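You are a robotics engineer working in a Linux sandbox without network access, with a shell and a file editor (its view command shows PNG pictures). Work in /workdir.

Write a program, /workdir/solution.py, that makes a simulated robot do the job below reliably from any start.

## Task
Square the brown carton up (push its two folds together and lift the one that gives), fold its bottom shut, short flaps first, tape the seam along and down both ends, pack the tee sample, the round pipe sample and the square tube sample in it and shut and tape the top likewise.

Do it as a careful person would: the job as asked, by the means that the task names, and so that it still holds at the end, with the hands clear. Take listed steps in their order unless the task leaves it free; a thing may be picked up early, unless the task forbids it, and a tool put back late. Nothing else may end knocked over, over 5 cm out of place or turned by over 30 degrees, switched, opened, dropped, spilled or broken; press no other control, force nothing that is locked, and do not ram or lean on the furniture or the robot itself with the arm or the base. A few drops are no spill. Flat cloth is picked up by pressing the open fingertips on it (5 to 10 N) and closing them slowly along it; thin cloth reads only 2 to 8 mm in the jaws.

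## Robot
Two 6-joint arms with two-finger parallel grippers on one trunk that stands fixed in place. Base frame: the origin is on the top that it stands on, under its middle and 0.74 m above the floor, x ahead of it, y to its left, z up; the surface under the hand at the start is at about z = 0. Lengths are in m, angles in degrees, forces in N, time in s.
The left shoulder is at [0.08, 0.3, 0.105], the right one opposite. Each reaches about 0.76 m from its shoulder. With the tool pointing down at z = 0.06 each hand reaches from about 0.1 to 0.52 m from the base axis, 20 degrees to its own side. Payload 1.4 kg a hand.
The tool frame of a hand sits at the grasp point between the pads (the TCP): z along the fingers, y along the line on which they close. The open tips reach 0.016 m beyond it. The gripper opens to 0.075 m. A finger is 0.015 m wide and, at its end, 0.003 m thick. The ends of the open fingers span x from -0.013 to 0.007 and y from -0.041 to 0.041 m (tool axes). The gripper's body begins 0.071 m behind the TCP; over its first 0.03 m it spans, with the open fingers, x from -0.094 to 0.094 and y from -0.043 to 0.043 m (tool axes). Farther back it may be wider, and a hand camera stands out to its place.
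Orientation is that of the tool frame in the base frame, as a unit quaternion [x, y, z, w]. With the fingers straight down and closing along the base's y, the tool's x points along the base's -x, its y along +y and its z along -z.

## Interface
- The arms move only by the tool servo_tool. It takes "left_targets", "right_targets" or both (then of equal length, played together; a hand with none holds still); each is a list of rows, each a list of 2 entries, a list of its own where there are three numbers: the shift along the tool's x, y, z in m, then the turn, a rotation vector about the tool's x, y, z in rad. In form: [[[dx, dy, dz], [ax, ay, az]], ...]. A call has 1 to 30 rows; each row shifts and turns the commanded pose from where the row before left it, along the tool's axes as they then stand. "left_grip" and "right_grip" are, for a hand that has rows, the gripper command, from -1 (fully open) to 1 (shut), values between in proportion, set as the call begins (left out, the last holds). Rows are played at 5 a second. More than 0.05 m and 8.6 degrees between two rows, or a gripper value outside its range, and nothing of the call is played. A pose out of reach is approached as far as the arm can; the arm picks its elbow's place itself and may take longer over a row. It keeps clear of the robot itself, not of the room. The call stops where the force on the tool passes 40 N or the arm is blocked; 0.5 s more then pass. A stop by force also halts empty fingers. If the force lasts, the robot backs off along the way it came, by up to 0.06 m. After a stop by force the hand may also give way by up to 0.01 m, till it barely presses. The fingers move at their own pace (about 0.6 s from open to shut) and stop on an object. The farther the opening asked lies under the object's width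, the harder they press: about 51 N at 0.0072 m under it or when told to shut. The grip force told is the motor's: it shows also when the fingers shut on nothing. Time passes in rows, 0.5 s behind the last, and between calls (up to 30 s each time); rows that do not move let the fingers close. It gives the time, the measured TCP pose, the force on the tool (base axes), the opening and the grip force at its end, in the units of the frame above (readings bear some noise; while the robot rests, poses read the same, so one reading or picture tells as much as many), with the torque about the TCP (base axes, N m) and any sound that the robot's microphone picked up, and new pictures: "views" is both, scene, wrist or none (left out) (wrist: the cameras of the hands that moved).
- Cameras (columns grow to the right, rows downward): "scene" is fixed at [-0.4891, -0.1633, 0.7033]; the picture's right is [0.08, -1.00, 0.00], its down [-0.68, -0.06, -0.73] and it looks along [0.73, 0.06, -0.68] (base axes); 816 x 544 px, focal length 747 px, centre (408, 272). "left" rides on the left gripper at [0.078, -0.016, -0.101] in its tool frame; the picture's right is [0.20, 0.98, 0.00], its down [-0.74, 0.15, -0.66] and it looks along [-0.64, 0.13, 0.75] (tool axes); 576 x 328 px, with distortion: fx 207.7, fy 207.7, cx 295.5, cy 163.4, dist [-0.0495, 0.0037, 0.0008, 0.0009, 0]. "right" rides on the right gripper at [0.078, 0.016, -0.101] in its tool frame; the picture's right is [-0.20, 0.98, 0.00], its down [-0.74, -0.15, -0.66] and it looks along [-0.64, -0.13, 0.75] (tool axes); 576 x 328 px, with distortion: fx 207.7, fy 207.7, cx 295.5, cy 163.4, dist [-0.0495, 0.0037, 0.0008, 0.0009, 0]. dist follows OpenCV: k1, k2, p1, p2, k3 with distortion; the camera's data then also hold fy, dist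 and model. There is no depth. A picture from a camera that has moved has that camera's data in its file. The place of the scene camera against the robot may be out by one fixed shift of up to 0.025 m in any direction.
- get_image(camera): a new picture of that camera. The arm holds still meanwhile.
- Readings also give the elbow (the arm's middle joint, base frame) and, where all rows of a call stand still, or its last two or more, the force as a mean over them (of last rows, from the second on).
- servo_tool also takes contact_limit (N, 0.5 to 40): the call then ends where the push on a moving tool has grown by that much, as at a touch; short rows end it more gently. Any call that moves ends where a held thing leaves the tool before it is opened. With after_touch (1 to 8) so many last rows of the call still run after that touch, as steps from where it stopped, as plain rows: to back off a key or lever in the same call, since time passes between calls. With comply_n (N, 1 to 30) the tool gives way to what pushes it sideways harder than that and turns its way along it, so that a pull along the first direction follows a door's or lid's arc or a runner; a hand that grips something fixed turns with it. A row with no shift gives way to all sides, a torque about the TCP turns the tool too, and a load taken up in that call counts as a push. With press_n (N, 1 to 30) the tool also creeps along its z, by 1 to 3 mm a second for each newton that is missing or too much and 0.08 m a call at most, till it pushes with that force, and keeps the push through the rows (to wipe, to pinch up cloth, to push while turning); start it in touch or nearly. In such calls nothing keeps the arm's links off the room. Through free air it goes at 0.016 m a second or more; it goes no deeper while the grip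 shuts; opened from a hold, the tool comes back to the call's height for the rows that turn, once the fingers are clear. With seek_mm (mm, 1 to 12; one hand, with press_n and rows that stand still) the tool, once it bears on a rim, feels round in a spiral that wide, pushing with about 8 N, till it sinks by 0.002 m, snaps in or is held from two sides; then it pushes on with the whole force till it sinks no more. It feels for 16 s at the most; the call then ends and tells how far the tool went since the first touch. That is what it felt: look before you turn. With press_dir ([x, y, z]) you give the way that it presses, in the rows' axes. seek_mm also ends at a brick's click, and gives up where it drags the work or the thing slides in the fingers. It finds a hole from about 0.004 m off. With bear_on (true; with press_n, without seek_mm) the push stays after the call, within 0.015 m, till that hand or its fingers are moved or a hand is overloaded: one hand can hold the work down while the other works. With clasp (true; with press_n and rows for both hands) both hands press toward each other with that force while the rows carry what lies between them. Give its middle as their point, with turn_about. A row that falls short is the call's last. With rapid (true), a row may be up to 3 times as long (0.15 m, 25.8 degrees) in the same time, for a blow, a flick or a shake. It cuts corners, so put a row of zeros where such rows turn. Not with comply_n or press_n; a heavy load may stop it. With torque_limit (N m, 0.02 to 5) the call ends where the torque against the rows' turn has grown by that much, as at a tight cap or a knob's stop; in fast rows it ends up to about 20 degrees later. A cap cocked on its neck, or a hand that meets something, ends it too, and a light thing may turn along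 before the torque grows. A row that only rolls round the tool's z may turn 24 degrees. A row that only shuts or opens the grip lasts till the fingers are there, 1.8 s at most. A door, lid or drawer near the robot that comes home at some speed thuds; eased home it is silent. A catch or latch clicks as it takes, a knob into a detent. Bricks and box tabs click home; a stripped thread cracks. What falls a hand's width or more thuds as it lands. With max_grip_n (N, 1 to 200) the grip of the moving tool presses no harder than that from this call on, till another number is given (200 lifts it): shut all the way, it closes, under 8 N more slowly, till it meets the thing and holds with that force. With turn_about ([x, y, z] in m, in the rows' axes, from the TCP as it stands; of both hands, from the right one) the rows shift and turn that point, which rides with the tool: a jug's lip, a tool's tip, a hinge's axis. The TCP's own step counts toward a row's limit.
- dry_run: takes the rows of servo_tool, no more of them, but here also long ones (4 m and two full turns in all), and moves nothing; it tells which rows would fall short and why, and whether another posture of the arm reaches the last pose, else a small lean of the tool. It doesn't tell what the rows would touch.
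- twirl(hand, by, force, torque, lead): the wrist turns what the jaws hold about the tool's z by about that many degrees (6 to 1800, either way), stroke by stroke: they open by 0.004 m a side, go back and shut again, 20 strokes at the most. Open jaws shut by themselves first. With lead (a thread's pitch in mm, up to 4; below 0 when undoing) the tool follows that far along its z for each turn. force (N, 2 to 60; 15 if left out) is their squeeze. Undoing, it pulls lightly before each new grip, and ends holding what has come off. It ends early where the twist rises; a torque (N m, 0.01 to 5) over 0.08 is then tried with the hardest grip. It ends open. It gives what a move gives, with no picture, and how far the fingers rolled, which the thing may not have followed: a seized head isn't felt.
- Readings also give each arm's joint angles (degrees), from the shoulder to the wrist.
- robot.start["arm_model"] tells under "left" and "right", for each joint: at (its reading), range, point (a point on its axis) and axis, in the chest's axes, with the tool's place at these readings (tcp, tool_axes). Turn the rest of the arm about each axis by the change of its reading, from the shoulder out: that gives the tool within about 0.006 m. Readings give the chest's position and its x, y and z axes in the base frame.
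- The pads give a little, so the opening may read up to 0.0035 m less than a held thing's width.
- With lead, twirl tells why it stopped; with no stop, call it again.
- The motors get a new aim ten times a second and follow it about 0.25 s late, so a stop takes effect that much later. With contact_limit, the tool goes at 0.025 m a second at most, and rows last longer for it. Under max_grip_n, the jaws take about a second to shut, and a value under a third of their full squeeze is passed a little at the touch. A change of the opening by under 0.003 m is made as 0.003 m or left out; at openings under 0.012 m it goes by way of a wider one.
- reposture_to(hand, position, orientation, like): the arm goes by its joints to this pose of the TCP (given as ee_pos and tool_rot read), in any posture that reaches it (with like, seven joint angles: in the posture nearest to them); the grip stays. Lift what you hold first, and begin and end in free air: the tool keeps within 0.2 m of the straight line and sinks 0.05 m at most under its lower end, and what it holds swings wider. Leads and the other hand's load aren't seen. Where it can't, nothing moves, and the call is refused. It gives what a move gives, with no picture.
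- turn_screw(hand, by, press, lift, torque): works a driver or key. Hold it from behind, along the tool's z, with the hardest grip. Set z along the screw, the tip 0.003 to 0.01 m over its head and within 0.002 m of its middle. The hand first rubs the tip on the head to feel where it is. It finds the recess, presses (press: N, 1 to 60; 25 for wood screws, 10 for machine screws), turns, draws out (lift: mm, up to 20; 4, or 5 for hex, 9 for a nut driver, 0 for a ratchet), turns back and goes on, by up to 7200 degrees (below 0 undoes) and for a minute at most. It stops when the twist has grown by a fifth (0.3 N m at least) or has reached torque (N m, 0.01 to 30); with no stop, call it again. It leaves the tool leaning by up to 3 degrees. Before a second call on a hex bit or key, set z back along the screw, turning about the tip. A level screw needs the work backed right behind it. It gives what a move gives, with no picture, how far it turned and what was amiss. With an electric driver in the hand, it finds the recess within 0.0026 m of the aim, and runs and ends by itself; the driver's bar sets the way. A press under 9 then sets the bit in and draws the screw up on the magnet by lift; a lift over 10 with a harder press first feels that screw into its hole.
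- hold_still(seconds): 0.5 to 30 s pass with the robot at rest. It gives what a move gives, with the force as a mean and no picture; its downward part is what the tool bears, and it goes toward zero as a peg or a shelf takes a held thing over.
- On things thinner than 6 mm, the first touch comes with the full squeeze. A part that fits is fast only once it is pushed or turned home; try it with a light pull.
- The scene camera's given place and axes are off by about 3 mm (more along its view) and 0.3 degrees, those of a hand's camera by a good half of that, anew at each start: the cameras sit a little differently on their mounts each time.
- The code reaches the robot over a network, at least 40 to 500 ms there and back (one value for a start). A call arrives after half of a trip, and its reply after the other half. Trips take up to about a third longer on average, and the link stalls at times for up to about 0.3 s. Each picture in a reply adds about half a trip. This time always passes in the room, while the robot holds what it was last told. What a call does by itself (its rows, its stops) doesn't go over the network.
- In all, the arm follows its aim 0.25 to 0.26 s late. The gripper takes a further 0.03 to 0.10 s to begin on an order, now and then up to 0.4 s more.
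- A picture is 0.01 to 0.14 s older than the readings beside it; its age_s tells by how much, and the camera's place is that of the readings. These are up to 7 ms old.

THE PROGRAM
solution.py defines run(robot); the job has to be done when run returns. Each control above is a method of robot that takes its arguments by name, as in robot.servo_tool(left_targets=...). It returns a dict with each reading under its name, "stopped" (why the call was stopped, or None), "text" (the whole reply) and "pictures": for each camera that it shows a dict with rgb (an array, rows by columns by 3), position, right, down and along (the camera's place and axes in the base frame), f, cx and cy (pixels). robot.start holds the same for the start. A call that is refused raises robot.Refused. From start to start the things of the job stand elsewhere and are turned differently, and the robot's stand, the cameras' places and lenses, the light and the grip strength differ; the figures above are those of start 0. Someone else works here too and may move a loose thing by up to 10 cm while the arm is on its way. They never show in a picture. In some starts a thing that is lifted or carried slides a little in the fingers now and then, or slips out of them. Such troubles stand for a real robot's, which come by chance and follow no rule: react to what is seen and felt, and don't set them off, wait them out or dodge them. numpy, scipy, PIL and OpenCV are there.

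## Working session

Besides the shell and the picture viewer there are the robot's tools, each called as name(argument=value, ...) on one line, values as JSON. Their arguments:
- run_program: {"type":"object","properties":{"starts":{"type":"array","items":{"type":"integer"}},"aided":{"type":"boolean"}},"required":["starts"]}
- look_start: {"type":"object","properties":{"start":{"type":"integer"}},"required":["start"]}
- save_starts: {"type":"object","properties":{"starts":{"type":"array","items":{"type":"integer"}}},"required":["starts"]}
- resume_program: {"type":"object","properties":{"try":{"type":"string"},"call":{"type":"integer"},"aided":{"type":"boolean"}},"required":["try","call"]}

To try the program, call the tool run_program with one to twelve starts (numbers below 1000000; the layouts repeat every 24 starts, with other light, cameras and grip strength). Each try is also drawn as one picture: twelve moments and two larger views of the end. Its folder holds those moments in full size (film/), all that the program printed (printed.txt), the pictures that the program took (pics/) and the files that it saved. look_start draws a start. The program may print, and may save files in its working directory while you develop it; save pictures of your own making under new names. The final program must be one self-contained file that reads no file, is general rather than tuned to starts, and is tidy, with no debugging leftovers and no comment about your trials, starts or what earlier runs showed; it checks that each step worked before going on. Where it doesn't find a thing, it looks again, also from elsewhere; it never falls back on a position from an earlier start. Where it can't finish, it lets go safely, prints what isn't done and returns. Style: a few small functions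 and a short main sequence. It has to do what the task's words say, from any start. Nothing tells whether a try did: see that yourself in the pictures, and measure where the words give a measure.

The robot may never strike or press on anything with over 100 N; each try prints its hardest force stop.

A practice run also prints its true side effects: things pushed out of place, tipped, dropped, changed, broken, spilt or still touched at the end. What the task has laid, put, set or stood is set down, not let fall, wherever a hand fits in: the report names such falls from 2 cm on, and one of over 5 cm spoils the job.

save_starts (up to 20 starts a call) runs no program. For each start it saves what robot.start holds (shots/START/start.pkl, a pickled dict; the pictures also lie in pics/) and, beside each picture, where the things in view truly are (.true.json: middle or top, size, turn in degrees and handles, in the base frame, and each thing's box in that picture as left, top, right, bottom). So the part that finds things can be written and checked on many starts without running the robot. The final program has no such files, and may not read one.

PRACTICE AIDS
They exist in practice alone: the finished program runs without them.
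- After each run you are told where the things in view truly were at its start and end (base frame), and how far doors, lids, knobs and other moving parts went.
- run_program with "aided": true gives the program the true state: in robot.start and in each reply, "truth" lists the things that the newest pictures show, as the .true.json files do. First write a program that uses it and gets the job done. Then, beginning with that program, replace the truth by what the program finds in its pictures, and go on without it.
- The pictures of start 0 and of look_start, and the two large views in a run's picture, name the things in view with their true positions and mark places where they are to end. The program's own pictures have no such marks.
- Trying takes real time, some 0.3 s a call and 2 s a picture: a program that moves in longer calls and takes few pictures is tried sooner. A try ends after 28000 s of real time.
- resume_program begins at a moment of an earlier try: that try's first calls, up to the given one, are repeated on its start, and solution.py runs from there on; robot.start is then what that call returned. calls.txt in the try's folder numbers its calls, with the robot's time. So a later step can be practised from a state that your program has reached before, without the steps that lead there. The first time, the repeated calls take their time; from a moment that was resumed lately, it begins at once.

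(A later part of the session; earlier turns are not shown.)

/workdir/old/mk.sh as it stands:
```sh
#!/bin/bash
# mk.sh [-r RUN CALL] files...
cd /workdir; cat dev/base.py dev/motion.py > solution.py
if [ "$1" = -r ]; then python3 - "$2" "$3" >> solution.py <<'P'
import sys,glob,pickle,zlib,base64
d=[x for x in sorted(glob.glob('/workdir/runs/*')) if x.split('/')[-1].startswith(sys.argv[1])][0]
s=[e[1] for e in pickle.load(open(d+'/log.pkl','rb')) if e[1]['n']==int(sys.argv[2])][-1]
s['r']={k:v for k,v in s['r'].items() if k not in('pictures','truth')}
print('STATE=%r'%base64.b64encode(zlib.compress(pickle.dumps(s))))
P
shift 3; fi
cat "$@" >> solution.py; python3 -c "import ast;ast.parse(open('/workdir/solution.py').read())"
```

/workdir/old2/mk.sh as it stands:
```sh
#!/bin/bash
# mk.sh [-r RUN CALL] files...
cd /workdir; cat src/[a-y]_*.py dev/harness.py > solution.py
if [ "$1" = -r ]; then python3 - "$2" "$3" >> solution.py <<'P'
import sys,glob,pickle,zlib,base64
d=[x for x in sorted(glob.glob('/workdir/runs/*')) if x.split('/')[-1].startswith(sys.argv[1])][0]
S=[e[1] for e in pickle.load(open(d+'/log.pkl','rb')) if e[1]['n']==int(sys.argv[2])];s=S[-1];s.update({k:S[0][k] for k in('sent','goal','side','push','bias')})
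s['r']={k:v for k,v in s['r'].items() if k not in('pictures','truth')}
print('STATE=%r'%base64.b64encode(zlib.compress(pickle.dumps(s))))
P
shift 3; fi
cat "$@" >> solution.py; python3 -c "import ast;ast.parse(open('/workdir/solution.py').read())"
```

```bash
cd /workdir && cat mk.sh && cat dev/mm.sh && cat dev/j0.py && wc -l src/*.py && ./mk.sh dev/j0.py && wc -l solution.py
```

```text
#!/bin/bash
# mk.sh [-r RUN MARK] files...   (RUN = prefix of run dirs; states of all its starts are embedded)
cd /workdir; cat src/[a-y]_*.py dev/harness.py > solution.py
if [ "$1" = -r ]; then python3 - "$2" "$3" >> solution.py <<'P'
import sys,glob,pickle,zlib,base64
o=[]
for d in sorted(x for p in sys.argv[1].split(',') for x in glob.glob('/workdir/runs/'+p+'*')):
    s=pickle.load(open(d+'/log.pkl','rb'))['marks'].get(sys.argv[2])
    if s: o.append(base64.b64encode(zlib.compress(pickle.dumps(s))));print(d.split('/')[-1],'call',s['n'],file=sys.stderr)
print('STATES=%r'%o)
P
shift 3; fi
cat "$@" >> solution.py; python3 -c "import ast;ast.parse(open('/workdir/solution.py').read())"
#!/bin/bash
# mm.sh A B [grep]: two mock processes
cd /workdir; (OMP_NUM_THREADS=1 python3 dev/mock.py $1 v > /tmp/m1.txt 2>&1 &  OMP_NUM_THREADS=1 python3 dev/mock.py $2 v > /tmp/m2.txt 2>&1; wait); cat /tmp/m1.txt /tmp/m2.txt | grep -v "^  #[0-9]\|^  ==" | grep -E "${3:-.}" | sed 's/ sample//; s/square //; s/round //; s/tape //; s/^  //' | cut -c1-170 | awk '/^START/{printf "\n%s:",$0;next}{printf " %s;",$0}'; echo
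OOPS=3;LAST=99
   288 src/a_geo.py
   210 src/b_see.py
   331 src/c_bot.py
   217 src/d_things.py
   140 src/e_survey.py
   194 src/f_handle.py
   285 src/g_square.py
   213 src/h_flaps.py
   162 src/i_tape.py
   236 src/j_bench.py
    42 src/k_pack.py
    75 src/y_main.py
  2393 total
2515 solution.py
```

```bash
cd /workdir && cat src/j_bench.py src/y_main.py
```

```text
# ---------------------------------------------------------------- making room on the bench

FOOT = grid(np.linspace(-.21, .21, 15), (-.096, 0, .096), [.015])     # of the leaflet
HOOK = V(.153, -.052, .053)     # the rim of the gun's roller


def leaflet_room(b, M, P, radii=0):
    """How far the leaflet, at the poses M, stays from these balls."""
    return outside(xf(inv(M), P), radii, b.leaflet.solids(np.zeros(3)))


def by_edge(h, M, up, pitch, off=0, aslant=0):
    """Jaws on the side edge of the leaflet's face."""
    edge = T(xf(Leaflet.parts[0], V(.2 * SIDE[h], 0, up)), rz(-SIDE[h] * aslant))
    return M @ edge @ T(axes=Leaflet.parts[0, :3, :3] @ pointing(180 * (h == R), pitch)) @ T(Z * -off)


def swung(h, M, angle):
    """Where the leaflet gets to when its edge is drawn forward till it has turned by the angle."""
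    pivot = T((-.087 * SIDE[h], -.03, 0))
    return M @ pivot @ flat(0, 0, -SIDE[h] * angle) @ inv(pivot)


def move_leaflet(b, need, usual, span):
    """Takes the leaflet by an edge and slides it to a pose near the usual one for which need(pose) is above 0.

    Where no hand can line up with an edge, the open jaws first swing the leaflet round."""
    def room(h, swing, x, y, yaw, up, pitch):
        M, start = flat(x, y, yaw), b.leaflet.pose
        hand = [by_edge(h, place, up, pitch, off, aslant) for off in (0, .04)
                for place, aslant in ((start, swing), (swung(h, start, swing), 0), (M, 0))]
        folded = ik(h, np.stack(np.broadcast_arrays(*hand)))[0][..., 2].max(0)
        return np.min([need(M), b.fit(h, hand, ('leaflet', 'arm'), .03) * 5 + .01, (170 - folded) / 300,
                       outside(xf(M, FOOT), 0, b.obstacles(['leaflet'])) * 5], 0)

    def best(h, swing):
        x = choose(lambda *x: room(h, swing, *x), (*usual, .13, 15), (*span, .1, 13), .02)
        return min(room(h, swing, *x), .015) - .03 * norm(x[:2] - usual[:2]) - swing / 2000, h, swing, x

    def plan():
        choices = [best(h, 0) for h in BASE]
        if max(choices)[0] < -.012:
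            choices += [best(h, swing) for h in BASE for swing in (14, 26)]
        choice[:] = _, h, swing, x = max(choices)
        print('#leaflet', h, swing, I(x * V(1000, 1000, 1, 1000, 1)), round(float(room(h, swing, *x)), 3))
        return {h: by_edge(h, b.leaflet.pose, *x[3:], .04, swing)}

    choice = []
    approach(b, b.leaflet, plan, {L: .03, R: .03})
    (_, h, swing, x), start = choice, b.leaflet.pose
    if b.leaflet.home is None:
        b.leaflet.home = b.leaflet.x.copy()
    for off in (.035, 0):
        b.move(h, by_edge(h, start, *x[3:], off, swing), .01)
        b.settle(h)
    b.play({h: [by_edge(h, swung(h, start, a), *x[3:], 0, swing - a) for a in range(swing + 1)]})
    b.grip(h, 1)
    b.say('edge', h)
    if b.gap(h) > .001:
        b.follow({h: [by_edge(h, M, *x[3:]) for M in line(swung(h, start, swing), flat(*x[:3]), .01, 1.5)]})
        b.say('slid', h)
        b.relax(h)
        b.leaflet.x = x[:3]
        note(b, b.leaflet)
    b.grip(h, jaws(.03))
    b.move(h, b.goal[h] @ T(Z * -.04), .01)
    see(b, b.leaflet, least=.45)


def rake(b, thing):
    """Draws a far sample nearer with the nose of the gun that the right hand holds; tells whether there was room."""
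    def hook(turn, lean, drawn, z):
        head = deg(np.arctan2(*(p - BASE[R])[1::-1]))
        u = rz(head + turn)[..., 0]
        behind = abs(u @ thing.pose[:3, :3]) @ thing.half + .022 - drawn
        axes = rz(head) @ ry(90 - lean) @ rx(180) @ rz(9)
        return T(p + u * behind[..., None] + Z * z, axes) @ T(-HOOK) @ inv(b.held[1])

    def room(turn, first, last, drawn):
        poses = [hook(turn, *at, z) for at in ((first, 0), (last, drawn)) for z in (.005, .07)]
        lane = p + Z * .01 + V(1, .7, .4)[:, None] * (poses[2] - poses[0])[..., None, :3, 3]
        return np.minimum(b.fit(R, poses, (thing.name, 'arm')), outside(lane, .02, b.obstacles([thing.name])))

    p = thing.pose[:3, 3]
    usual = 0, 18, 10, np.clip(distance(thing) - .5, .11, .16)
    turn, first, last, drawn = x = choose(room, usual, (35, 22, 25, .04), .015)
    print('#rake', thing.name, I(x * V(1, 1, 1, 1000)), round(float(room(*x)), 3))
    if room(*x) < -.01:
        return False
    bring(b, {R: hook(turn, first, 0, .08)})
    b.say('hover', R)
    with suppress(Short):
        b.move(R, hook(turn, first, 0, -.014), .005)
    z = (b.pose(R) - hook(turn, first, 0, 0))[2, 3]
    b.say(f'hook {z:.3f}', R)
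    with suppress(Short):
        b.play({R: line(hook(turn, first, .003, min(z, .015)), hook(turn, last, drawn, min(z, .015) + .003), .006)})
    b.say('raked', R)
    step = (drawn - .02) * unit((hook(turn, 0, .1, 0) - hook(turn, 0, 0, 0))[:2, 3])
    b.solids[thing.name] = [part for t in (0, .33, .67, 1) for part in thing.solids(thing.x + V(*step * t, 0))]
    thing.x[:2] += step * .6
    with suppress(Short):
        b.nudge(R, Z * .07, .015)
    return True


def lane(thing):
    """The strip of the bench along which a far sample is drawn."""
    return box(flat(*thing.x[:2], deg(np.arctan2(*(thing.x[:2] - BASE[R][:2])[::-1]))), (-.2, -.07, -1), (0, .07, 1))


def draw_near(b, zone=()):
    """Rakes the samples one by one, each over a clear bench, till the right hand reaches them all."""
    for _ in range(7):
        far = out_of_reach(b)
        if not far:
            return
        lanes = [lane(thing) for thing in far]
        for thing in sorted(b.samples.values(), key=distance):
            if thing not in far and within(thing, lanes):
                with suppress(Blocked):
                    bring_closer(b, thing, [*zone, *lanes])
        pick(b, b.gun)
        check_hold(b)
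        raked = next((thing for thing in far if rake(b, thing)), far[0])
        del lanes[far.index(raked)]
        put(b, free_spot(b, b.gun.x, (.35, .35, 90), [*zone, *lanes])[0])
        for thing in far:
            if norm(thing.x[:2] - raked.x[:2]) < .2:
                inspect(b, thing)


def foreseen(b):
    """The robot as it will be when the carton stands open for packing."""
    carton = b.carton if b.carton.height == UPRIGHT else turned(b.carton.but(TAPING))[0]
    return unladen(b, carton=carton.solids(carton.x))


def bring_closer(b, thing, zone=()):
    """Sets a sample down outside the zone, if possible where it can be taken straight from above."""
    others = [other for other in (b.gun, *b.samples.values()) if other is not thing]
    if best_grasp(b, thing)[0] < 0:
        _, grasp, x = best_grasp(b, thing, skip=[other.name for other in others])
        P, radii, _, _ = b.balls(R, ik(R, thing.pose @ grasp.pose(*x))[0], grasp.opening)
        for other in others:
            set_aside(b, other, [*zone, *[box(T(p), [-r - .015] * 3, [r + .015] * 3) for p, r in zip(P, radii)]])
    pick(b, thing)
    usual, later = (.5, -.35, yaw_of(b.pose(R) @ b.held[1])), foreseen(b)
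    for again in ([g.pose(*g.usual) for g in thing.grasps(True)], [inv(b.held[1])]):
        spot, room = free_spot(b, usual, (.25, .35, 90), zone, lambda pose: np.max(
            [grasp_room(later, thing, pose @ M, .06) for M in again], 0) - .006)
        if room > 0:
            break
    put(b, spot)
    see(b, thing, least=.5)


def work_zone(b):
    """The part of the bench that the carton is going to pass over, with room for the right hand at its end."""
    def area(M, x0, x1, y0, y1):
        return box(M, (x0, y0, -1), (x1, y1, 1))

    flats = [lerp(b.carton.pose, OPENING, t) for t in (.2, .6, 1)]
    tubes = [lerp(OPENING, TIPPING, t) for t in (.5, 1)] + [FOLDING, TAPING]
    return ([area(M, -.12, .265, -.13, .13) for M in flats] + [area(OPENING, .2, .335, -.1, .06)]
            + [area(M, -.12, .12, -.13, .13) for M in tubes] + [area(M, 0, .2, -.07, .07) for M in tubes])


def distance(thing):
    return norm(thing.x[:2] - BASE[R][:2])


def out_of_reach(b):
    """The samples that lie too far off for the right hand, the nearest first."""
    return [thing for thing in sorted(b.samples.values(), key=distance)
            if distance(thing) > .53 and best_grasp(unladen(b), thing, skip=(Gun.name, *b.samples))[0] < .007]


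def arm_room(b):
    """Balls that fill the arms where they come near the leaflet: at the carton, and out at the samples."""
    hands = [(L, anchor(OPENING)), (L, on_top(b.carton.but(TAPING, height=UPRIGHT), -.035, .06, 0, -42, 45))]
    lanes = []
    for thing in b.samples.values():
        room, grasp, x = best_grasp(b, thing, skip=list(b.solids))
        if room < .007:
            lanes.append((np.linspace(BASE[R], V(*thing.x[:2], .06), 12), [.06] * 12))
        elif distance(thing) > .45:
            hands.append((R, thing.pose @ grasp.pose(*x)))
    return [np.concatenate(part) for part in zip(*[b.balls(h, ik(h, M)[0], 0)[:2] for h, M in hands], *lanes)]


def make_room(b):
    """Gets the leaflet and the small things out of the carton's way, and the samples within reach."""
    def need(M):
        return np.minimum(leaflet_room(b, M, *arms), outside(xf(M, FOOT), 0, zone) + .006)

    arms, zone = arm_room(b), work_zone(b)
    for least in (-.007, -.012, -.02):
        if need(b.leaflet.pose) < least:
            with suppress(Blocked):
                move_leaflet(b, need, b.leaflet.x, (.3, .3, 40))
    b.mark('leaflet')
    zone.append(solid(T(), [-Y], [.12]))
    draw_near(b, zone)
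    set_aside(b, b.gun, zone[:-1])
    for thing in sorted(b.samples.values(), key=distance):
        if within(thing, zone[:-1]) or best_grasp(foreseen(b), thing, skip=(Gun.name, *b.samples))[0] < .002:
            bring_closer(b, thing, zone)


def astray(thing):
    return thing.home is not None and (V(*dist(thing.pose, flat(*thing.home))) > (.035, 26)).any()


def tidy(b):
    """Puts back what was moved, first sliding the carton from the leaflet's place, and takes the hands away."""
    def room(x, y, yaw):
        C = flat(x, y, yaw)
        P = xf(C, grid(np.linspace(-.114, .114, 5), (-.08, .08), (0, .1)))
        pins = [pin_room(b, h, [C @ T(Z * .07)], usual, ('carton', 'arm', 'leaflet')) for h, usual in PINS.items()]
        return np.min([leaflet_room(b, flat(*b.leaflet.home), P) + .015, clearance(b, P, ('carton', 'leaflet'))] + pins, 0)

    for _ in range(3):
        if astray(see(b, b.gun)):
            pick(b, b.gun)
            put(b, free_spot(b, b.gun.home, (.02, .02, 12))[0])
        if astray(b.leaflet):
            slide(b, flat(*choose(room, b.carton.x[:3], (.15, .15, 35), .015)))
            corners = marks(b.carton.shapes, b.carton.poses(b.carton.x))
            move_leaflet(b, lambda M: leaflet_room(b, M, corners) + .01, b.leaflet.home, (.02, .02, 23))
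    for h in BASE:
        withdraw(b, h)
    if astray(b.gun) or astray(b.leaflet):
        raise Trouble('not everything is back in its place')


# ---------------------------------------------------------------- the job

STEPS = (('finding the things', survey), ('making room', make_room), ('squaring the carton up', square_up),
         ('turning it bottom up', turn_bottom_up), ('folding its bottom', shut), ('taping its bottom', tape),
         ('turning it upright', turn_upright), ('packing the tee', lambda b: pack(b, Tee)),
         ('packing the pipe', lambda b: pack(b, Pipe)), ('packing the tube', lambda b: pack(b, Tube)),
         ('folding its top', shut), ('taping its top', tape), ('putting things back', tidy))


def unload(b):
    """Sets down what the right hand still holds."""
    if b.held:
        put(b, free_spot(b, b.held[0].x, (.1, .1, 45))[0])


def let_go(b):
    """Takes the force off, backs the hands away and sets down what the right one holds."""
    b.relax(L, R)
    if b.held and b.gap(R) < .002:
        release(b, .03)
    for h in BASE:
        with suppress(Trouble):
            b.goal[h] = b.pose(h)
            if not (h == R and b.held) and b.now[h + '_gripper_force'] > 10 and b.gap(h) > .0005:
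                b.grip(h, jaws(min(b.gap(h) + .02, .075)))
            b.move(h, eased(backed(b.goal[h], .025), h), .01)
    with suppress(Trouble):
        withdraw(b, L)
    with suppress(Trouble):
        unload(b)
        withdraw(b, R)


def review(b):
    """Finds the carton anew after a trouble, whatever has become of it."""
    c, guesses = b.carton, []
    if c.height == LYING and not c.lower.any():
        guesses = [c.but(angle=a) for a in (2, 30, 55, 90)] + [c.but(FOLDING, 88, height=BOTTOM_UP)]
    elif c.height == LYING or (c.height == BOTTOM_UP and c.x[4:].min() > 80):
        guesses = turned(c.but(FOLDING))
    b.carton, views = see(b, c, *guesses), b.look()
    for i in range(4) if b.carton.height else ():
        guesses = [b.carton.folded(i, a) for a in ((3, 70), (3, 55, 92))[i % 2] if abs(a - b.carton.x[4 + i]) > 30]
        b.carton = find(b, [b.carton] + guesses, views, (.01, .01, 3)) or b.carton
    if b.carton.x[4 + FAR] < 38:                         # the short flaps may not be far enough in
        b.carton.x[4:] = np.minimum(b.carton.x[4:], 75)


def attempt(b, step):
    """Does a step, up to four times over; gives the last trouble if it never worked."""
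    for again in range(4):
        try:
            if again and step is not survey:
                unload(b)
                review(b)
            return step(b)
        except Trouble as why:
            trouble = why
            b.oops(why)
            let_go(b)
    return trouble


def job(b):
    for i, (name, step) in enumerate(STEPS):
        if i < b.done: continue
        trouble = attempt(b, step)
        if trouble:
            print(f'Not done: {", ".join(name for name, _ in STEPS[i:])} ({trouble}).')
            return
        b.done = i + 1; b.mark(f's{i}')
        if i == b.last: return
    print('The carton is packed and taped.')
```

```bash
cd /workdir && timeout 570 dev/mm.sh 22,10,7 11,12,14 "START|TROUBLE|ENOUGH|Not done|Error|File|packed|! reach|leaflet"
```

```text
(no output)
```

```bash
cd /workdir && cat /tmp/m1.txt /tmp/m2.txt | grep -v "^  #[0-9]\|^  ==" | grep -E "START|TROUBLE|ENOUGH|Not done|Error|File|packed|! reach|leaflet" | cut -c1-200; ps aux | grep mock | head; cat dev/mock.py | head -80
```

```text
START 22 144s
  #leaflet right 14 (539,115,-94,108,18) 0.028
  #leaflet right 0 (494,-84,-107,40,26) 0.007
  The carton is packed and taped.
START 10 155s
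  #leaflet left 0 (483,63,-68,95,17) 0.018
  #leaflet left 0 (493,-244,-98,104,14) 0.017
  The carton is packed and taped.
START 7 165s
  The carton is packed and taped.
START 11 151s
  #leaflet left 0 (455,41,-57,133,11) 0.021
  #leaflet left 0 (499,-272,-101,125,9) 0.019
  The carton is packed and taped.
START 12 244s
  #leaflet left 0 (449,117,-49,125,19) 0.022
agent    19470  0.0  0.0   4320  2676 ?        S    09:03   0:00 grep mock
# kinematic stand-in: catches crashes, reach and self-collision before a real run.  mock.py START[,START..] [v]
import sys,io,contextlib,os,json;os.chdir('/tmp')
G={'__name__':'sol','MOCK':1};exec(open('/workdir/solution.py').read(),G);globals().update({k:v for k,v in G.items() if k!='__name__'})
LAYOUT=pickle.load(open('/workdir/dev/layouts.pkl','rb'))
class Mock:
    class Refused(Exception): pass
    def __init__(s,k):
        s.start=pickle.load(open(f'/workdir/shots/{k%24}/start.pkl','rb'));s.pics=s.start['pictures']
        s.cmd={h:T(s.start[h+'_ee_pos'],Rotation.from_quat(s.start[h+'_tool_rot']).as_matrix()) for h in BASE}
        if 'STATES' in G:
            st=[pickle.loads(zlib.decompress(base64.b64decode(x))) for x in G['STATES']];st=min(st,key=lambda a:norm(a['leaflet'][2]['x'][:2]-LAYOUT[k%24]['leaflet'][:2]));s.cmd=st['sent'];s.start=dict(st['r'],pictures=s.pics)
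        s.r=dict(s.start,text='',stopped=None)
    def servo_tool(s,views=None,**a):
        s.r=r=dict(s.r)
        for h in BASE:
            for d,w in a.get(h+'_targets',[]): s.cmd[h]=s.cmd[h]@T(d,rot(w))
            M=s.cmd[h];r[h+'_ee_pos']=M[:3,3];r[h+'_tool_rot']=Rotation.from_matrix(M[:3,:3]).as_quat()
            if h+'_grip' in a: r[h+'_finger_gap']=.0375*(1-a[h+'_grip'])
        r['time']+=.5+.2*max(len(a.get(h+'_targets',[])) for h in BASE);return r
    def get_image(s,camera): return {'pictures':s.pics}
_leads=Bot.leads
def leads(s,h,path):
    q,a=_leads(s,h,path);c=s.own_room(h,q+a).min()
    if c<-.012: print(f'! guard #{s.n}',h,round(c,3))
    return q,a*0
Mock.dry_run=lambda s,**a:{'text':''}
Bot.leads=leads;Bot.look=lambda s,*c:[];Bot.view=lambda s,*c:None;Dev.view=Bot.view;Dev.snap=lambda s:dict.fromkeys(('n','seen','r','goal','fix','push'))
def touch(s,h,goal,*a,**k): s.move(h,goal);return goal
Bot.touch=touch
def find(b,ts,views,*a,**k):
    t=ts[0]
    if not hasattr(t,'share'): t.x[:3]=LAYOUT[K%24][t.name]
    t.share=1;b.solids[t.name]=t.solids(t.x);return t
G['find']=find
if os.path.exists('/workdir/dev/mock_more.py'): exec(open('/workdir/dev/mock_more.py').read())
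for K in eval(sys.argv[1]+','):
    o=io.StringIO();t0=time.time()
    with contextlib.redirect_stdout(o): G['run'](Mock(K))
    print('START',K,f'{time.time()-t0:.0f}s')
    for l in o.getvalue().split('\n'):
        if l.strip() and (l[0] not in '#=' or len(sys.argv)>2): print(' ',l[:200])
```

run_program(starts=[1,2,3,6,9,10,12,13,16,19,22,23], aided=true)

```text
start 1: the program ran to its end; ended at 1907 s after 1305 calls; force stops 0; side effects: lab carton back top is still touched; lab carton front top is still touched; picture: runs/091_start1/film.png
truly, at the start (base frame, m): brown carton middle [0.096, -0.172, 0.002], turned -45.0 degrees; tee sample middle [0.486, -0.305, 0.018], turned 126.0 degrees; brown carton inside top [0.064, -0.203, 0.079], turned -45.0 degrees; round pipe sample middle [0.355, -0.142, 0.019], turned 141.0 degrees; square tube sample middle [0.765, -0.46, 0.015], turned -106.0 degrees; brown carton right bottom flap middle [0.165, -0.363, 0.004], turned to -0.0 degrees (shut 90.0, open 0.0); brown carton back bottom flap middle [0.137, -0.341, 0.011], turned to 0.0 degrees (shut 90.0, open 0.0); red tape gun middle [0.471, -0.551, 0.029], turned 50.0 degrees; brown carton right wall middle [0.225, -0.304, 0.004], turned to 2.0 degrees (shut 90.0, open 0.0); leaflet middle [0.499, -0.042, 0.133], turned -54.0 degrees; brown carton back wall middle [0.201, -0.278, 0.011], turned to 178.0 degrees (shut 90.0, open 0.0); brown carton left top flap middle [0.132, -0.087, 0.008], turned to 0.0 degrees (shut 90.0, open 0.0); brown carton front top flap middle [0.159, -0.109, 0.002], turned to 0.0 degrees (shut 90.0, open 0.0); brown carton right top flap middle [0.286, -0.244, 0.004], turned to -0.0 degrees (shut 90.0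, open 0.0); brown carton back top flap middle [0.264, -0.216, 0.011], turned to 0.0 degrees (shut 90.0, open 0.0); brown carton front bottom flap middle [0.032, -0.234, 0.002], turned to 0.0 degrees (shut 90.0, open 0.0)
truly, at the end (base frame, m): brown carton back top flap middle [0.271, -0.252, 0.141], turned to 2.3 degrees (shut 90.0, open 0.0); brown carton left top flap middle [0.288, -0.144, 0.097], turned to 93.7 degrees (shut 90.0, open 0.0); brown carton front top flap middle [0.36, -0.18, 0.103], turned to 90.1 degrees (shut 90.0, open 0.0); brown carton left wall middle [0.265, -0.115, 0.052], turned to 87.5 degrees (shut 90.0, open 0.0); brown carton back wall middle [0.27, -0.253, 0.052], turned to 92.5 degrees (shut 90.0, open 0.0); brown carton right top flap middle [0.372, -0.266, 0.095], turned to 95.7 degrees (shut 90.0, open 0.0); brown carton right bottom flap middle [0.372, -0.266, 0.005], turned to 89.7 degrees (shut 90.0, open 0.0); brown carton right wall middle [0.396, -0.296, 0.052], turned to 87.5 degrees (shut 90.0, open 0.0); leaflet middle [0.499, -0.042, 0.133], turned -54.0 degrees; red tape gun middle [0.412, -0.53, 0.029], turned 65.0 degrees
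truly, parts that move: brown carton right bottom flap turns from 90 (shut) to 0 (open) degrees: -0 at the start, -0 to 156.5 on the way, 89.7 at the end; brown carton back bottom flap turns from 90 (shut) to 0 (open) degrees: 0 at the start, -1.7 to 90.5 on the way, 90 at the end; brown carton right wall turns from 90 (shut) to 0 (open) degrees: 2 at the start, 2 to 135 on the way, 87.5 at the end; brown carton back wall turns from 90 (shut) to 0 (open) degrees: 178 at the start, 45 to 178 on the way, 92.5 at the end; brown carton left top flap turns from 90 (shut) to 0 (open) degrees: 0 at the start, 0 to 154.5 on the way, 93.7 at the end; brown carton front top flap turns from 90 (shut) to 0 (open) degrees: 0 at the start, -0.3 to 90.4 on the way, 90.1 at the end; brown carton right top flap turns from 90 (shut) to 0 (open) degrees: -0 at the start, -0 to 157.5 on the way, 95.7 at the end; brown carton back top flap turns from 90 (shut) to 0 (open) degrees: 0 at the start, -0.3 to 2.3 on the way, 2.3 at the end

start 2: the program ran to its end; ended at 2183 s after 1468 calls; force stops 0; side effects: none; picture: runs/091_start2/film.png
truly, at the start (base frame, m): brown carton middle [0.127, -0.162, 0.002], turned -49.0 degrees; tee sample middle [0.682, -0.295, 0.018], turned 40.0 degrees; brown carton inside top [0.093, -0.192, 0.079], turned -49.0 degrees; round pipe sample middle [0.562, -0.283, 0.019], turned -63.0 degrees; square tube sample middle [0.789, -0.232, 0.015], turned 58.0 degrees; red tape gun middle [0.436, -0.445, 0.029], turned 50.0 degrees; brown carton back top flap middle [0.292, -0.217, 0.011], turned to 0.0 degrees (shut 90.0, open 0.0); leaflet middle [0.356, 0.05, 0.133], turned -33.0 degrees; brown carton back wall middle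 [0.225, -0.276, 0.011], turned to 178.0 degrees (shut 90.0, open 0.0); brown carton back bottom flap middle [0.158, -0.334, 0.011], turned to 0.0 degrees (shut 90.0, open 0.0); brown carton front top flap middle [0.194, -0.104, 0.002], turned to 0.0 degrees (shut 90.0, open 0.0); brown carton left top flap middle [0.168, -0.08, 0.008], turned to 0.0 degrees (shut 90.0, open 0.0); brown carton left wall middle [0.104, -0.136, 0.008], turned to 2.0 degrees (shut 90.0, open 0.0); brown carton front bottom flap middle [0.06, -0.221, 0.002], turned to 0.0 degrees (shut 90.0, open 0.0); brown carton left bottom flap middle [0.04, -0.192, 0.008], turned to 0.0 degrees (shut 90.0, open 0.0); insulating tape middle [0.732, -0.513, 0.01], turned -51.0 degrees
truly, at the end (base frame, m): brown carton middle [0.397, -0.163, 0.052], turned -57.0 degrees; brown carton back top flap middle [0.304, -0.231, 0.103], turned to 90.2 degrees (shut 90.0, open 0.0); leaflet middle [0.348, 0.036, 0.133], turned -30.0 degrees; brown carton back wall middle [0.272, -0.252, 0.052], turned to 92.5 degrees (shut 90.0, open 0.0); brown carton left top flap middle [0.295, -0.145, 0.097], turned to 92.8 degrees (shut 90.0, open 0.0); brown carton left wall middle [0.273, -0.114, 0.052], turned to 87.5 degrees (shut 90.0, open 0.0); red tape gun middle [0.431, -0.443, 0.029], turned 49.0 degrees; brown carton front top flap middle [0.365, -0.184, 0.103], turned to 90.4 degrees (shut 90.0, open 0.0)
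truly, parts that move: brown carton back top flap turns from 90 (shut) to 0 (open) degrees: 0 at the start, -0.9 to 90.5 on the way, 90.2 at the end; brown carton back wall turns from 90 (shut) to 0 (open) degrees: 178 at the start, 45 to 178 on the way, 92.5 at the end; brown carton back bottom flap turns from 90 (shut) to 0 (open) degrees: 0 at the start, -1 to 90.6 on the way, 90 at the end; brown carton front top flap turns from 90 (shut) to 0 (open) degrees: 0 at the start, -1.4 to 90.4 on the way, 90.4 at the end; brown carton left top flap turns from 90 (shut) to 0 (open) degrees: 0 at the start, 0 to 153.1 on the way, 92.8 at the end; brown carton left wall turns from 90 (shut) to 0 (open) degrees: 2 at the start, 2 to 135 on the way, 87.5 at the end; brown carton front bottom flap turns from 90 (shut) to 0 (open) degrees: 0 at the start, 0 to 90.4 on the way, 90 at the end; brown carton left bottom flap turns from 90 (shut) to 0 (open) degrees: 0 at the start, 0 to 155.4 on the way, 89.7 at the end

start 3: the program ran to its end; ended at 1995 s after 1104 calls; force stops 0; side effects: none; picture: runs/091_start3/film.png
truly, at the start (base frame, m): brown carton middle [0.103, -0.145, 0.002], turned -45.0 degrees; tee sample middle [0.602, -0.254, 0.018], turned 140.0 degrees; brown carton inside top [0.071, -0.176, 0.079], turned -45.0 degrees; round pipe sample middle [0.634, -0.385, 0.019], turned 24.0 degrees; square tube sample middle [0.807, -0.35, 0.015], turned 139.0 degrees; red tape gun middle [0.401, -0.41, 0.029], turned 50.0 degrees; brown carton back top flap middle [0.271, -0.188, 0.011], turned to 0.0 degrees (shut 90.0, open 0.0); brown carton back wall middle [0.209, -0.251, 0.011], turned to 178.0 degrees (shut 90.0, open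 0.0); brown carton back bottom flap middle [0.146, -0.314, 0.011], turned to 0.0 degrees (shut 90.0, open 0.0); leaflet middle [0.404, 0.044, 0.133], turned -45.0 degrees; brown carton front top flap middle [0.165, -0.082, 0.002], turned to 0.0 degrees (shut 90.0, open 0.0); brown carton left top flap middle [0.138, -0.06, 0.008], turned to 0.0 degrees (shut 90.0, open 0.0); insulating tape middle [0.697, -0.477, 0.01], turned -51.0 degrees; brown carton left wall middle [0.078, -0.12, 0.008], turned to 2.0 degrees (shut 90.0, open 0.0); brown carton front bottom flap middle [0.04, -0.208, 0.002], turned to 0.0 degrees (shut 90.0, open 0.0); brown carton left bottom flap middle [0.018, -0.18, 0.008], turned to 0.0 degrees (shut 90.0, open 0.0)
truly, at the end (base frame, m): brown carton middle [0.419, -0.112, 0.155], turned -49.0 degrees; tee sample middle [0.423, -0.607, 0.018], turned 73.0 degrees; round pipe sample middle [0.333, -0.618, 0.019], turned 17.0 degrees; square tube sample middle [0.626, -0.335, 0.015], turned 17.0 degrees; brown carton left top flap middle [0.287, -0.091, 0.079], turned to 8.9 degrees (shut 90.0, open 0.0); brown carton right top flap middle [0.43, -0.255, 0.079], turned to 0.4 degrees (shut 90.0, open 0.0); brown carton left wall middle [0.347, -0.031, 0.078], turned to 87.5 degrees (shut 90.0, open 0.0); brown carton front top flap middle [0.352, -0.171, 0.155], turned to 0.2 degrees (shut 90.0, open 0.0); brown carton right wall middle [0.494, -0.199, 0.079], turned to 87.5 degrees (shut 90.0, open 0.0); brown carton left bottom flap middle [0.407, -0.029, 0.08], turned to 91.7 degrees (shut 90.0, open 0.0); brown carton back top flap middle [0.356, -0.176, 0.003], turned to 1.2 degrees (shut 90.0, open 0.0); red tape gun middle [0.544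, -0.309, 0.029], turned 63.0 degrees; brown carton right bottom flap middle [0.503, -0.141, 0.077], turned to 92.4 degrees (shut 90.0, open 0.0); brown carton front bottom flap middle [0.457, -0.079, 0.117], turned to 90.0 degrees (shut 90.0, open 0.0); brown carton back wall middle [0.423, -0.117, 0.002], turned to 92.5 degrees (shut 90.0, open 0.0); brown carton back bottom flap middle [0.461, -0.084, 0.04], turned to 89.7 degrees (shut 90.0, open 0.0)
truly, parts that move: brown carton back top flap turns from 90 (shut) to 0 (open) degrees: 0 at the start, -3 to 2.5 on the way, 1.2 at the end; brown carton back wall turns from 90 (shut) to 0 (open) degrees: 178 at the start, 45 to 178 on the way, 92.5 at the end; brown carton back bottom flap turns from 90 (shut) to 0 (open) degrees: 0 at the start, -1.2 to 90.6 on the way, 89.7 at the end; brown carton front top flap turns from 90 (shut) to 0 (open) degrees: 0 at the start, -1.2 to 2.5 on the way, 0.2 at the end; brown carton left top flap turns from 90 (shut) to 0 (open) degrees: 0 at the start, 0 to 21.2 on the way, 8.9 at the end; brown carton left wall turns from 90 (shut) to 0 (open) degrees: 2 at the start, 2 to 135 on the way, 87.5 at the end; brown carton front bottom flap turns from 90 (shut) to 0 (open) degrees: 0 at the start, 0 to 90.6 on the way, 90 at the end; brown carton left bottom flap turns from 90 (shut) to 0 (open) degrees: 0 at the start, 0 to 156.4 on the way, 91.7 at the end

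start 6: the program ran to its end; ended at 1962 s after 1297 calls; force stops 0; side effects: none; picture: runs/091_start6/film.png
truly, at the start (base frame, m): brown carton middle [0.122, -0.18, 0.002], turned -42.0 degrees; tee sample middle [0.618, -0.309, 0.018], turned 47.0 degrees; brown carton inside top [0.092, -0.213, 0.079], turned -42.0 degrees; round pipe sample middle [0.369, -0.138, 0.019], turned 59.0 degrees; square tube sample middle [0.687, -0.201, 0.015], turned 175.0 degrees; red tape gun middle [0.401, -0.41, 0.029], turned 50.0 degrees; brown carton back top flap middle [0.293, -0.215, 0.011], turned to 0.0 degrees (shut 90.0, open 0.0); brown carton back wall middle [0.233, -0.28, 0.011], turned to 178.0 degrees (shut 90.0, open 0.0); brown carton back bottom flap middle [0.173, -0.346, 0.011], turned to 0.0 degrees (shut 90.0, open 0.0); leaflet middle [0.396, 0.066, 0.133], turned -40.0 degrees; brown carton front top flap middle [0.182, -0.114, 0.002], turned to 0.0 degrees (shut 90.0, open 0.0); brown carton left top flap middle [0.153, -0.093, 0.008], turned to 0.0 degrees (shut 90.0, open 0.0); brown carton left wall middle [0.096, -0.156, 0.008], turned to 2.0 degrees (shut 90.0, open 0.0); brown carton front bottom flap middle [0.062, -0.245, 0.002], turned to 0.0 degrees (shut 90.0, open 0.0); insulating tape middle [0.697, -0.477, 0.01], turned -51.0 degrees; brown carton left bottom flap middle [0.039, -0.219, 0.008], turned to 0.0 degrees (shut 90.0, open 0.0)
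truly, at the end (base frame, m): brown carton middle [0.397, -0.16, 0.052], turned -57.0 degrees; brown carton back top flap middle [0.304, -0.229, 0.103], turned to 90.2 degrees (shut 90.0, open 0.0); brown carton back wall middle [0.272, -0.25, 0.052], turned to 92.5 degrees (shut 90.0, open 0.0); brown carton left top flap middle [0.296, -0.143, 0.098], turned to 92.4 degrees (shut 90.0, open 0.0); red tape gun middle [0.397, -0.417, 0.029], turned 47.0 degrees; brown carton left wall middle [0.273, -0.112, 0.052], turned to 87.5 degrees (shut 90.0, open 0.0); leaflet middle [0.396, 0.066, 0.133], turned -40.0 degrees; brown carton front top flap middle [0.365, -0.181, 0.103], turned to 90.4 degrees (shut 90.0, open 0.0)
truly, parts that move: brown carton back top flap turns from 90 (shut) to 0 (open) degrees: 0 at the start, -1.5 to 90.5 on the way, 90.2 at the end; brown carton back wall turns from 90 (shut) to 0 (open) degrees: 178 at the start, 45 to 178 on the way, 92.5 at the end; brown carton back bottom flap turns from 90 (shut) to 0 (open) degrees: 0 at the start, -1.7 to 90.5 on the way, 90 at the end; brown carton front top flap turns from 90 (shut) to 0 (open) degrees: 0 at the start, -0.1 to 90.4 on the way, 90.4 at the end; brown carton left top flap turns from 90 (shut) to 0 (open) degrees: 0 at the start, 0 to 152.4 on the way, 92.4 at the end; brown carton left wall turns from 90 (shut) to 0 (open) degrees: 2 at the start, 2 to 135 on the way, 87.5 at the end; brown carton front bottom flap turns from 90 (shut) to 0 (open) degrees: 0 at the start, 0 to 90.5 on the way, 90 at the end; brown carton left bottom flap turns from 90 (shut) to 0 (open) degrees: 0 at the start, 0 to 154.8 on the way, 89.7 at the end

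start 9: the program ran to its end; ended at 1007 s after 539 calls; force stops 0; side effects: none; picture: runs/091_start9/film.png
truly, at the start (base frame, m): tee sample middle [0.608, -0.193, 0.018], turned 140.0 degrees; brown carton inside top [0.093, -0.175, 0.079], turned -67.0 degrees; round pipe sample middle [0.685, -0.099, 0.019], turned -132.0 degrees; square tube sample middle [0.608, -0.382, 0.015], turned -66.0 degrees; brown carton back top flap middle [0.274, -0.262, 0.011], turned to 0.0 degrees (shut 90.0, open 0.0); red tape gun middle [0.401, -0.48, 0.029], turned 50.0 degrees; brown carton back wall middle [0.192, -0.297, 0.011], turned to 178.0 degrees (shut 90.0, open 0.0); leaflet middle [0.422, 0.034, 0.133], turned -35.0 degrees; brown carton front top flap middle [0.216, -0.124, 0.002], turned to 0.0 degrees (shut 90.0, open 0.0); brown carton left top flap middle [0.199, -0.093, 0.008], turned to 0.0 degrees (shut 90.0, open 0.0); brown carton back bottom flap middle [0.11, -0.331, 0.011], turned to 0.0 degrees (shut 90.0, open 0.0); brown carton left wall middle [0.121, -0.126, 0.008], turned to 2.0 degrees (shut 90.0, open 0.0); brown carton front bottom flap middle [0.052, -0.192, 0.002], turned to 0.0 degrees (shut 90.0, open 0.0); brown carton left bottom flap middle [0.042, -0.158, 0.008], turned to 0.0 degrees (shut 90.0, open 0.0); insulating tape middle [0.697, -0.548, 0.01], turned -51.0 degrees
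truly, at the end (base frame, m): tee sample middle [0.286, -0.515, 0.018], turned 135.0 degrees; brown carton inside top [0.093, -0.175, 0.079], turned -67.0 degrees; round pipe sample middle [0.615, -0.205, 0.019], turned -147.0 degrees; square tube sample middle [0.608, -0.382, 0.015], turned -66.0 degrees; leaflet middle [0.502, 0.007, 0.133], turned -49.0 degrees; brown carton front top flap middle [0.216, -0.124, 0.002], turned to 0.0 degrees (shut 90.0, open 0.0); brown carton left top flap middle [0.199, -0.093, 0.008], turned to 0.0 degrees (shut 90.0, open 0.0); brown carton back top flap middle [0.274, -0.262, 0.011], turned to 0.0 degrees (shut 90.0, open 0.0); brown carton left wall middle [0.121, -0.126, 0.008], turned to 2.0 degrees (shut 90.0, open 0.0); brown carton back wall middle [0.192, -0.297, 0.011], turned to 178.0 degrees (shut 90.0, open 0.0); red tape gun middle [0.435, -0.565, 0.029], turned 45.0 degrees; brown carton left bottom flap middle [0.042, -0.158, 0.008], turned to 0.0 degrees (shut 90.0, open 0.0); brown carton front bottom flap middle [0.052, -0.192, 0.002], turned to 0.0 degrees (shut 90.0, open 0.0); insulating tape middle [0.697, -0.548, 0.01], turned -51.0 degrees; brown carton back bottom flap middle [0.11, -0.331, 0.011], turned to 0.0 degrees (shut 90.0, open 0.0)
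truly, parts that move: brown carton back top flap turns from 90 (shut) to 0 (open) degrees: 0 at the start, 0 to 0 on the way, 0 at the end; brown carton back wall turns from 90 (shut) to 0 (open) degrees: 178 at the start, 178 to 178 on the way, 178 at the end; brown carton front top flap turns from 90 (shut) to 0 (open) degrees: 0 at the start, 0 to 0 on the way, 0 at the end; brown carton left top flap turns from 90 (shut) to 0 (open) degrees: 0 at the start, 0 to 0 on the way, 0 at the end; brown carton back bottom flap turns from 90 (shut) to 0 (open) degrees: 0 at the start, 0 to 0 on the way, 0 at the end; brown carton left wall turns from 90 (shut) to 0 (open) degrees: 2 at the start, 2 to 2 on the way, 2 at the end; brown carton front bottom flap turns from 90 (shut) to 0 (open) degrees: 0 at the start, 0 to 0 on the way, 0 at the end; brown carton left bottom flap turns from 90 (shut) to 0 (open) degrees: 0 at the start, 0 to 0 on the way, 0 at the end

start 10: the program ran to its end; ended at 2185 s after 1339 calls; force stops 0; side effects: none; picture: runs/091_start10/film.png
truly, at the start (base frame, m): brown carton middle [0.205, -0.009, 0.002], turned -107.0 degrees; tee sample middle [0.463, -0.565, 0.018], turned 131.0 degrees; brown carton inside top [0.162, 0.004, 0.079], turned -107.0 degrees; round pipe sample middle [0.307, -0.202, 0.019], turned -15.0 degrees; square tube sample middle [0.308, -0.67, 0.015], turned -78.0 degrees; red tape gun middle [0.144, -0.523, 0.029], turned 5.0 degrees; insulating tape middle [0.305, -0.78, 0.01], turned -96.0 degrees; brown carton left top flap middle [0.296, 0.0, 0.008], turned to 0.0 degrees (shut 90.0, open 0.0); brown carton left wall middle [0.215, 0.025, 0.008], turned to 2.0 degrees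 (shut 90.0, open 0.0); brown carton right top flap middle [0.233, -0.211, 0.004], turned to -0.0 degrees (shut 90.0, open 0.0); brown carton front top flap middle [0.29, -0.035, 0.002], turned to 0.0 degrees (shut 90.0, open 0.0); brown carton right wall middle [0.151, -0.186, 0.004], turned to 2.0 degrees (shut 90.0, open 0.0); brown carton left bottom flap middle [0.134, 0.049, 0.008], turned to 0.0 degrees (shut 90.0, open 0.0); brown carton back top flap middle [0.246, -0.178, 0.011], turned to 0.0 degrees (shut 90.0, open 0.0); brown carton back wall middle [0.161, -0.153, 0.011], turned to 178.0 degrees (shut 90.0, open 0.0); brown carton front bottom flap middle [0.12, 0.017, 0.002], turned to 0.0 degrees (shut 90.0, open 0.0)
truly, at the end (base frame, m): brown carton middle [0.36, -0.139, 0.052], turned -71.0 degrees; red tape gun middle [0.138, -0.522, 0.029], turned 3.0 degrees; brown carton left top flap middle [0.266, -0.097, 0.097], turned to 93.1 degrees (shut 90.0, open 0.0); brown carton left wall middle [0.252, -0.061, 0.052], turned to 87.5 degrees (shut 90.0, open 0.0); brown carton back top flap middle [0.253, -0.183, 0.103], turned to 89.9 degrees (shut 90.0, open 0.0); brown carton front top flap middle [0.324, -0.151, 0.103], turned to 90.3 degrees (shut 90.0, open 0.0); brown carton back wall middle [0.217, -0.195, 0.052], turned to 92.5 degrees (shut 90.0, open 0.0); leaflet middle [0.495, -0.232, 0.133], turned -93.0 degrees
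truly, parts that move: brown carton left top flap turns from 90 (shut) to 0 (open) degrees: 0 at the start, 0 to 153.7 on the way, 93.1 at the end; brown carton left wall turns from 90 (shut) to 0 (open) degrees: 2 at the start, 2 to 135 on the way, 87.5 at the end; brown carton right top flap turns from 90 (shut) to 0 (open) degrees: -0 at the start, -0 to 159.7 on the way, 97 at the end; brown carton front top flap turns from 90 (shut) to 0 (open) degrees: 0 at the start, -1.4 to 90.4 on the way, 90.3 at the end; brown carton right wall turns from 90 (shut) to 0 (open) degrees: 2 at the start, 2 to 135 on the way, 87.5 at the end; brown carton left bottom flap turns from 90 (shut) to 0 (open) degrees: 0 at the start, 0 to 154.9 on the way, 89.7 at the end; brown carton back top flap turns from 90 (shut) to 0 (open) degrees: 0 at the start, -2.5 to 90.5 on the way, 89.9 at the end; brown carton back wall turns from 90 (shut) to 0 (open) degrees: 178 at the start, 45 to 178 on the way, 92.5 at the end

start 12: the program ran to its end; ended at 2152 s after 1510 calls; force stops 0; side effects: none; picture: runs/091_start12/film.png
truly, at the start (base frame, m): tee sample middle [0.763, -0.298, 0.018], turned 95.0 degrees; brown carton inside top [0.145, -0.155, 0.079], turned -72.0 degrees; round pipe sample middle [0.749, -0.124, 0.019], turned 77.0 degrees; square tube sample middle [0.68, -0.454, 0.015], turned -110.0 degrees; brown carton back top flap middle [0.318, -0.257, 0.011], turned to 0.0 degrees (shut 90.0, open 0.0); brown carton back wall middle [0.233, -0.284, 0.011], turned to 178.0 degrees (shut 90.0, open 0.0); red tape gun middle [0.471, -0.48, 0.029], turned 50.0 degrees; leaflet middle [0.466, 0.017, 0.133], turned -43.0 degrees;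 brown carton front top flap middle [0.273, -0.114, 0.002], turned to 0.0 degrees (shut 90.0, open 0.0); brown carton back bottom flap middle [0.149, -0.311, 0.011], turned to 0.0 degrees (shut 90.0, open 0.0); brown carton left top flap middle [0.258, -0.082, 0.008], turned to 0.0 degrees (shut 90.0, open 0.0); brown carton left wall middle [0.177, -0.108, 0.008], turned to 2.0 degrees (shut 90.0, open 0.0); brown carton front bottom flap middle [0.103, -0.168, 0.002], turned to 0.0 degrees (shut 90.0, open 0.0); brown carton left bottom flap middle [0.096, -0.133, 0.008], turned to 0.0 degrees (shut 90.0, open 0.0)
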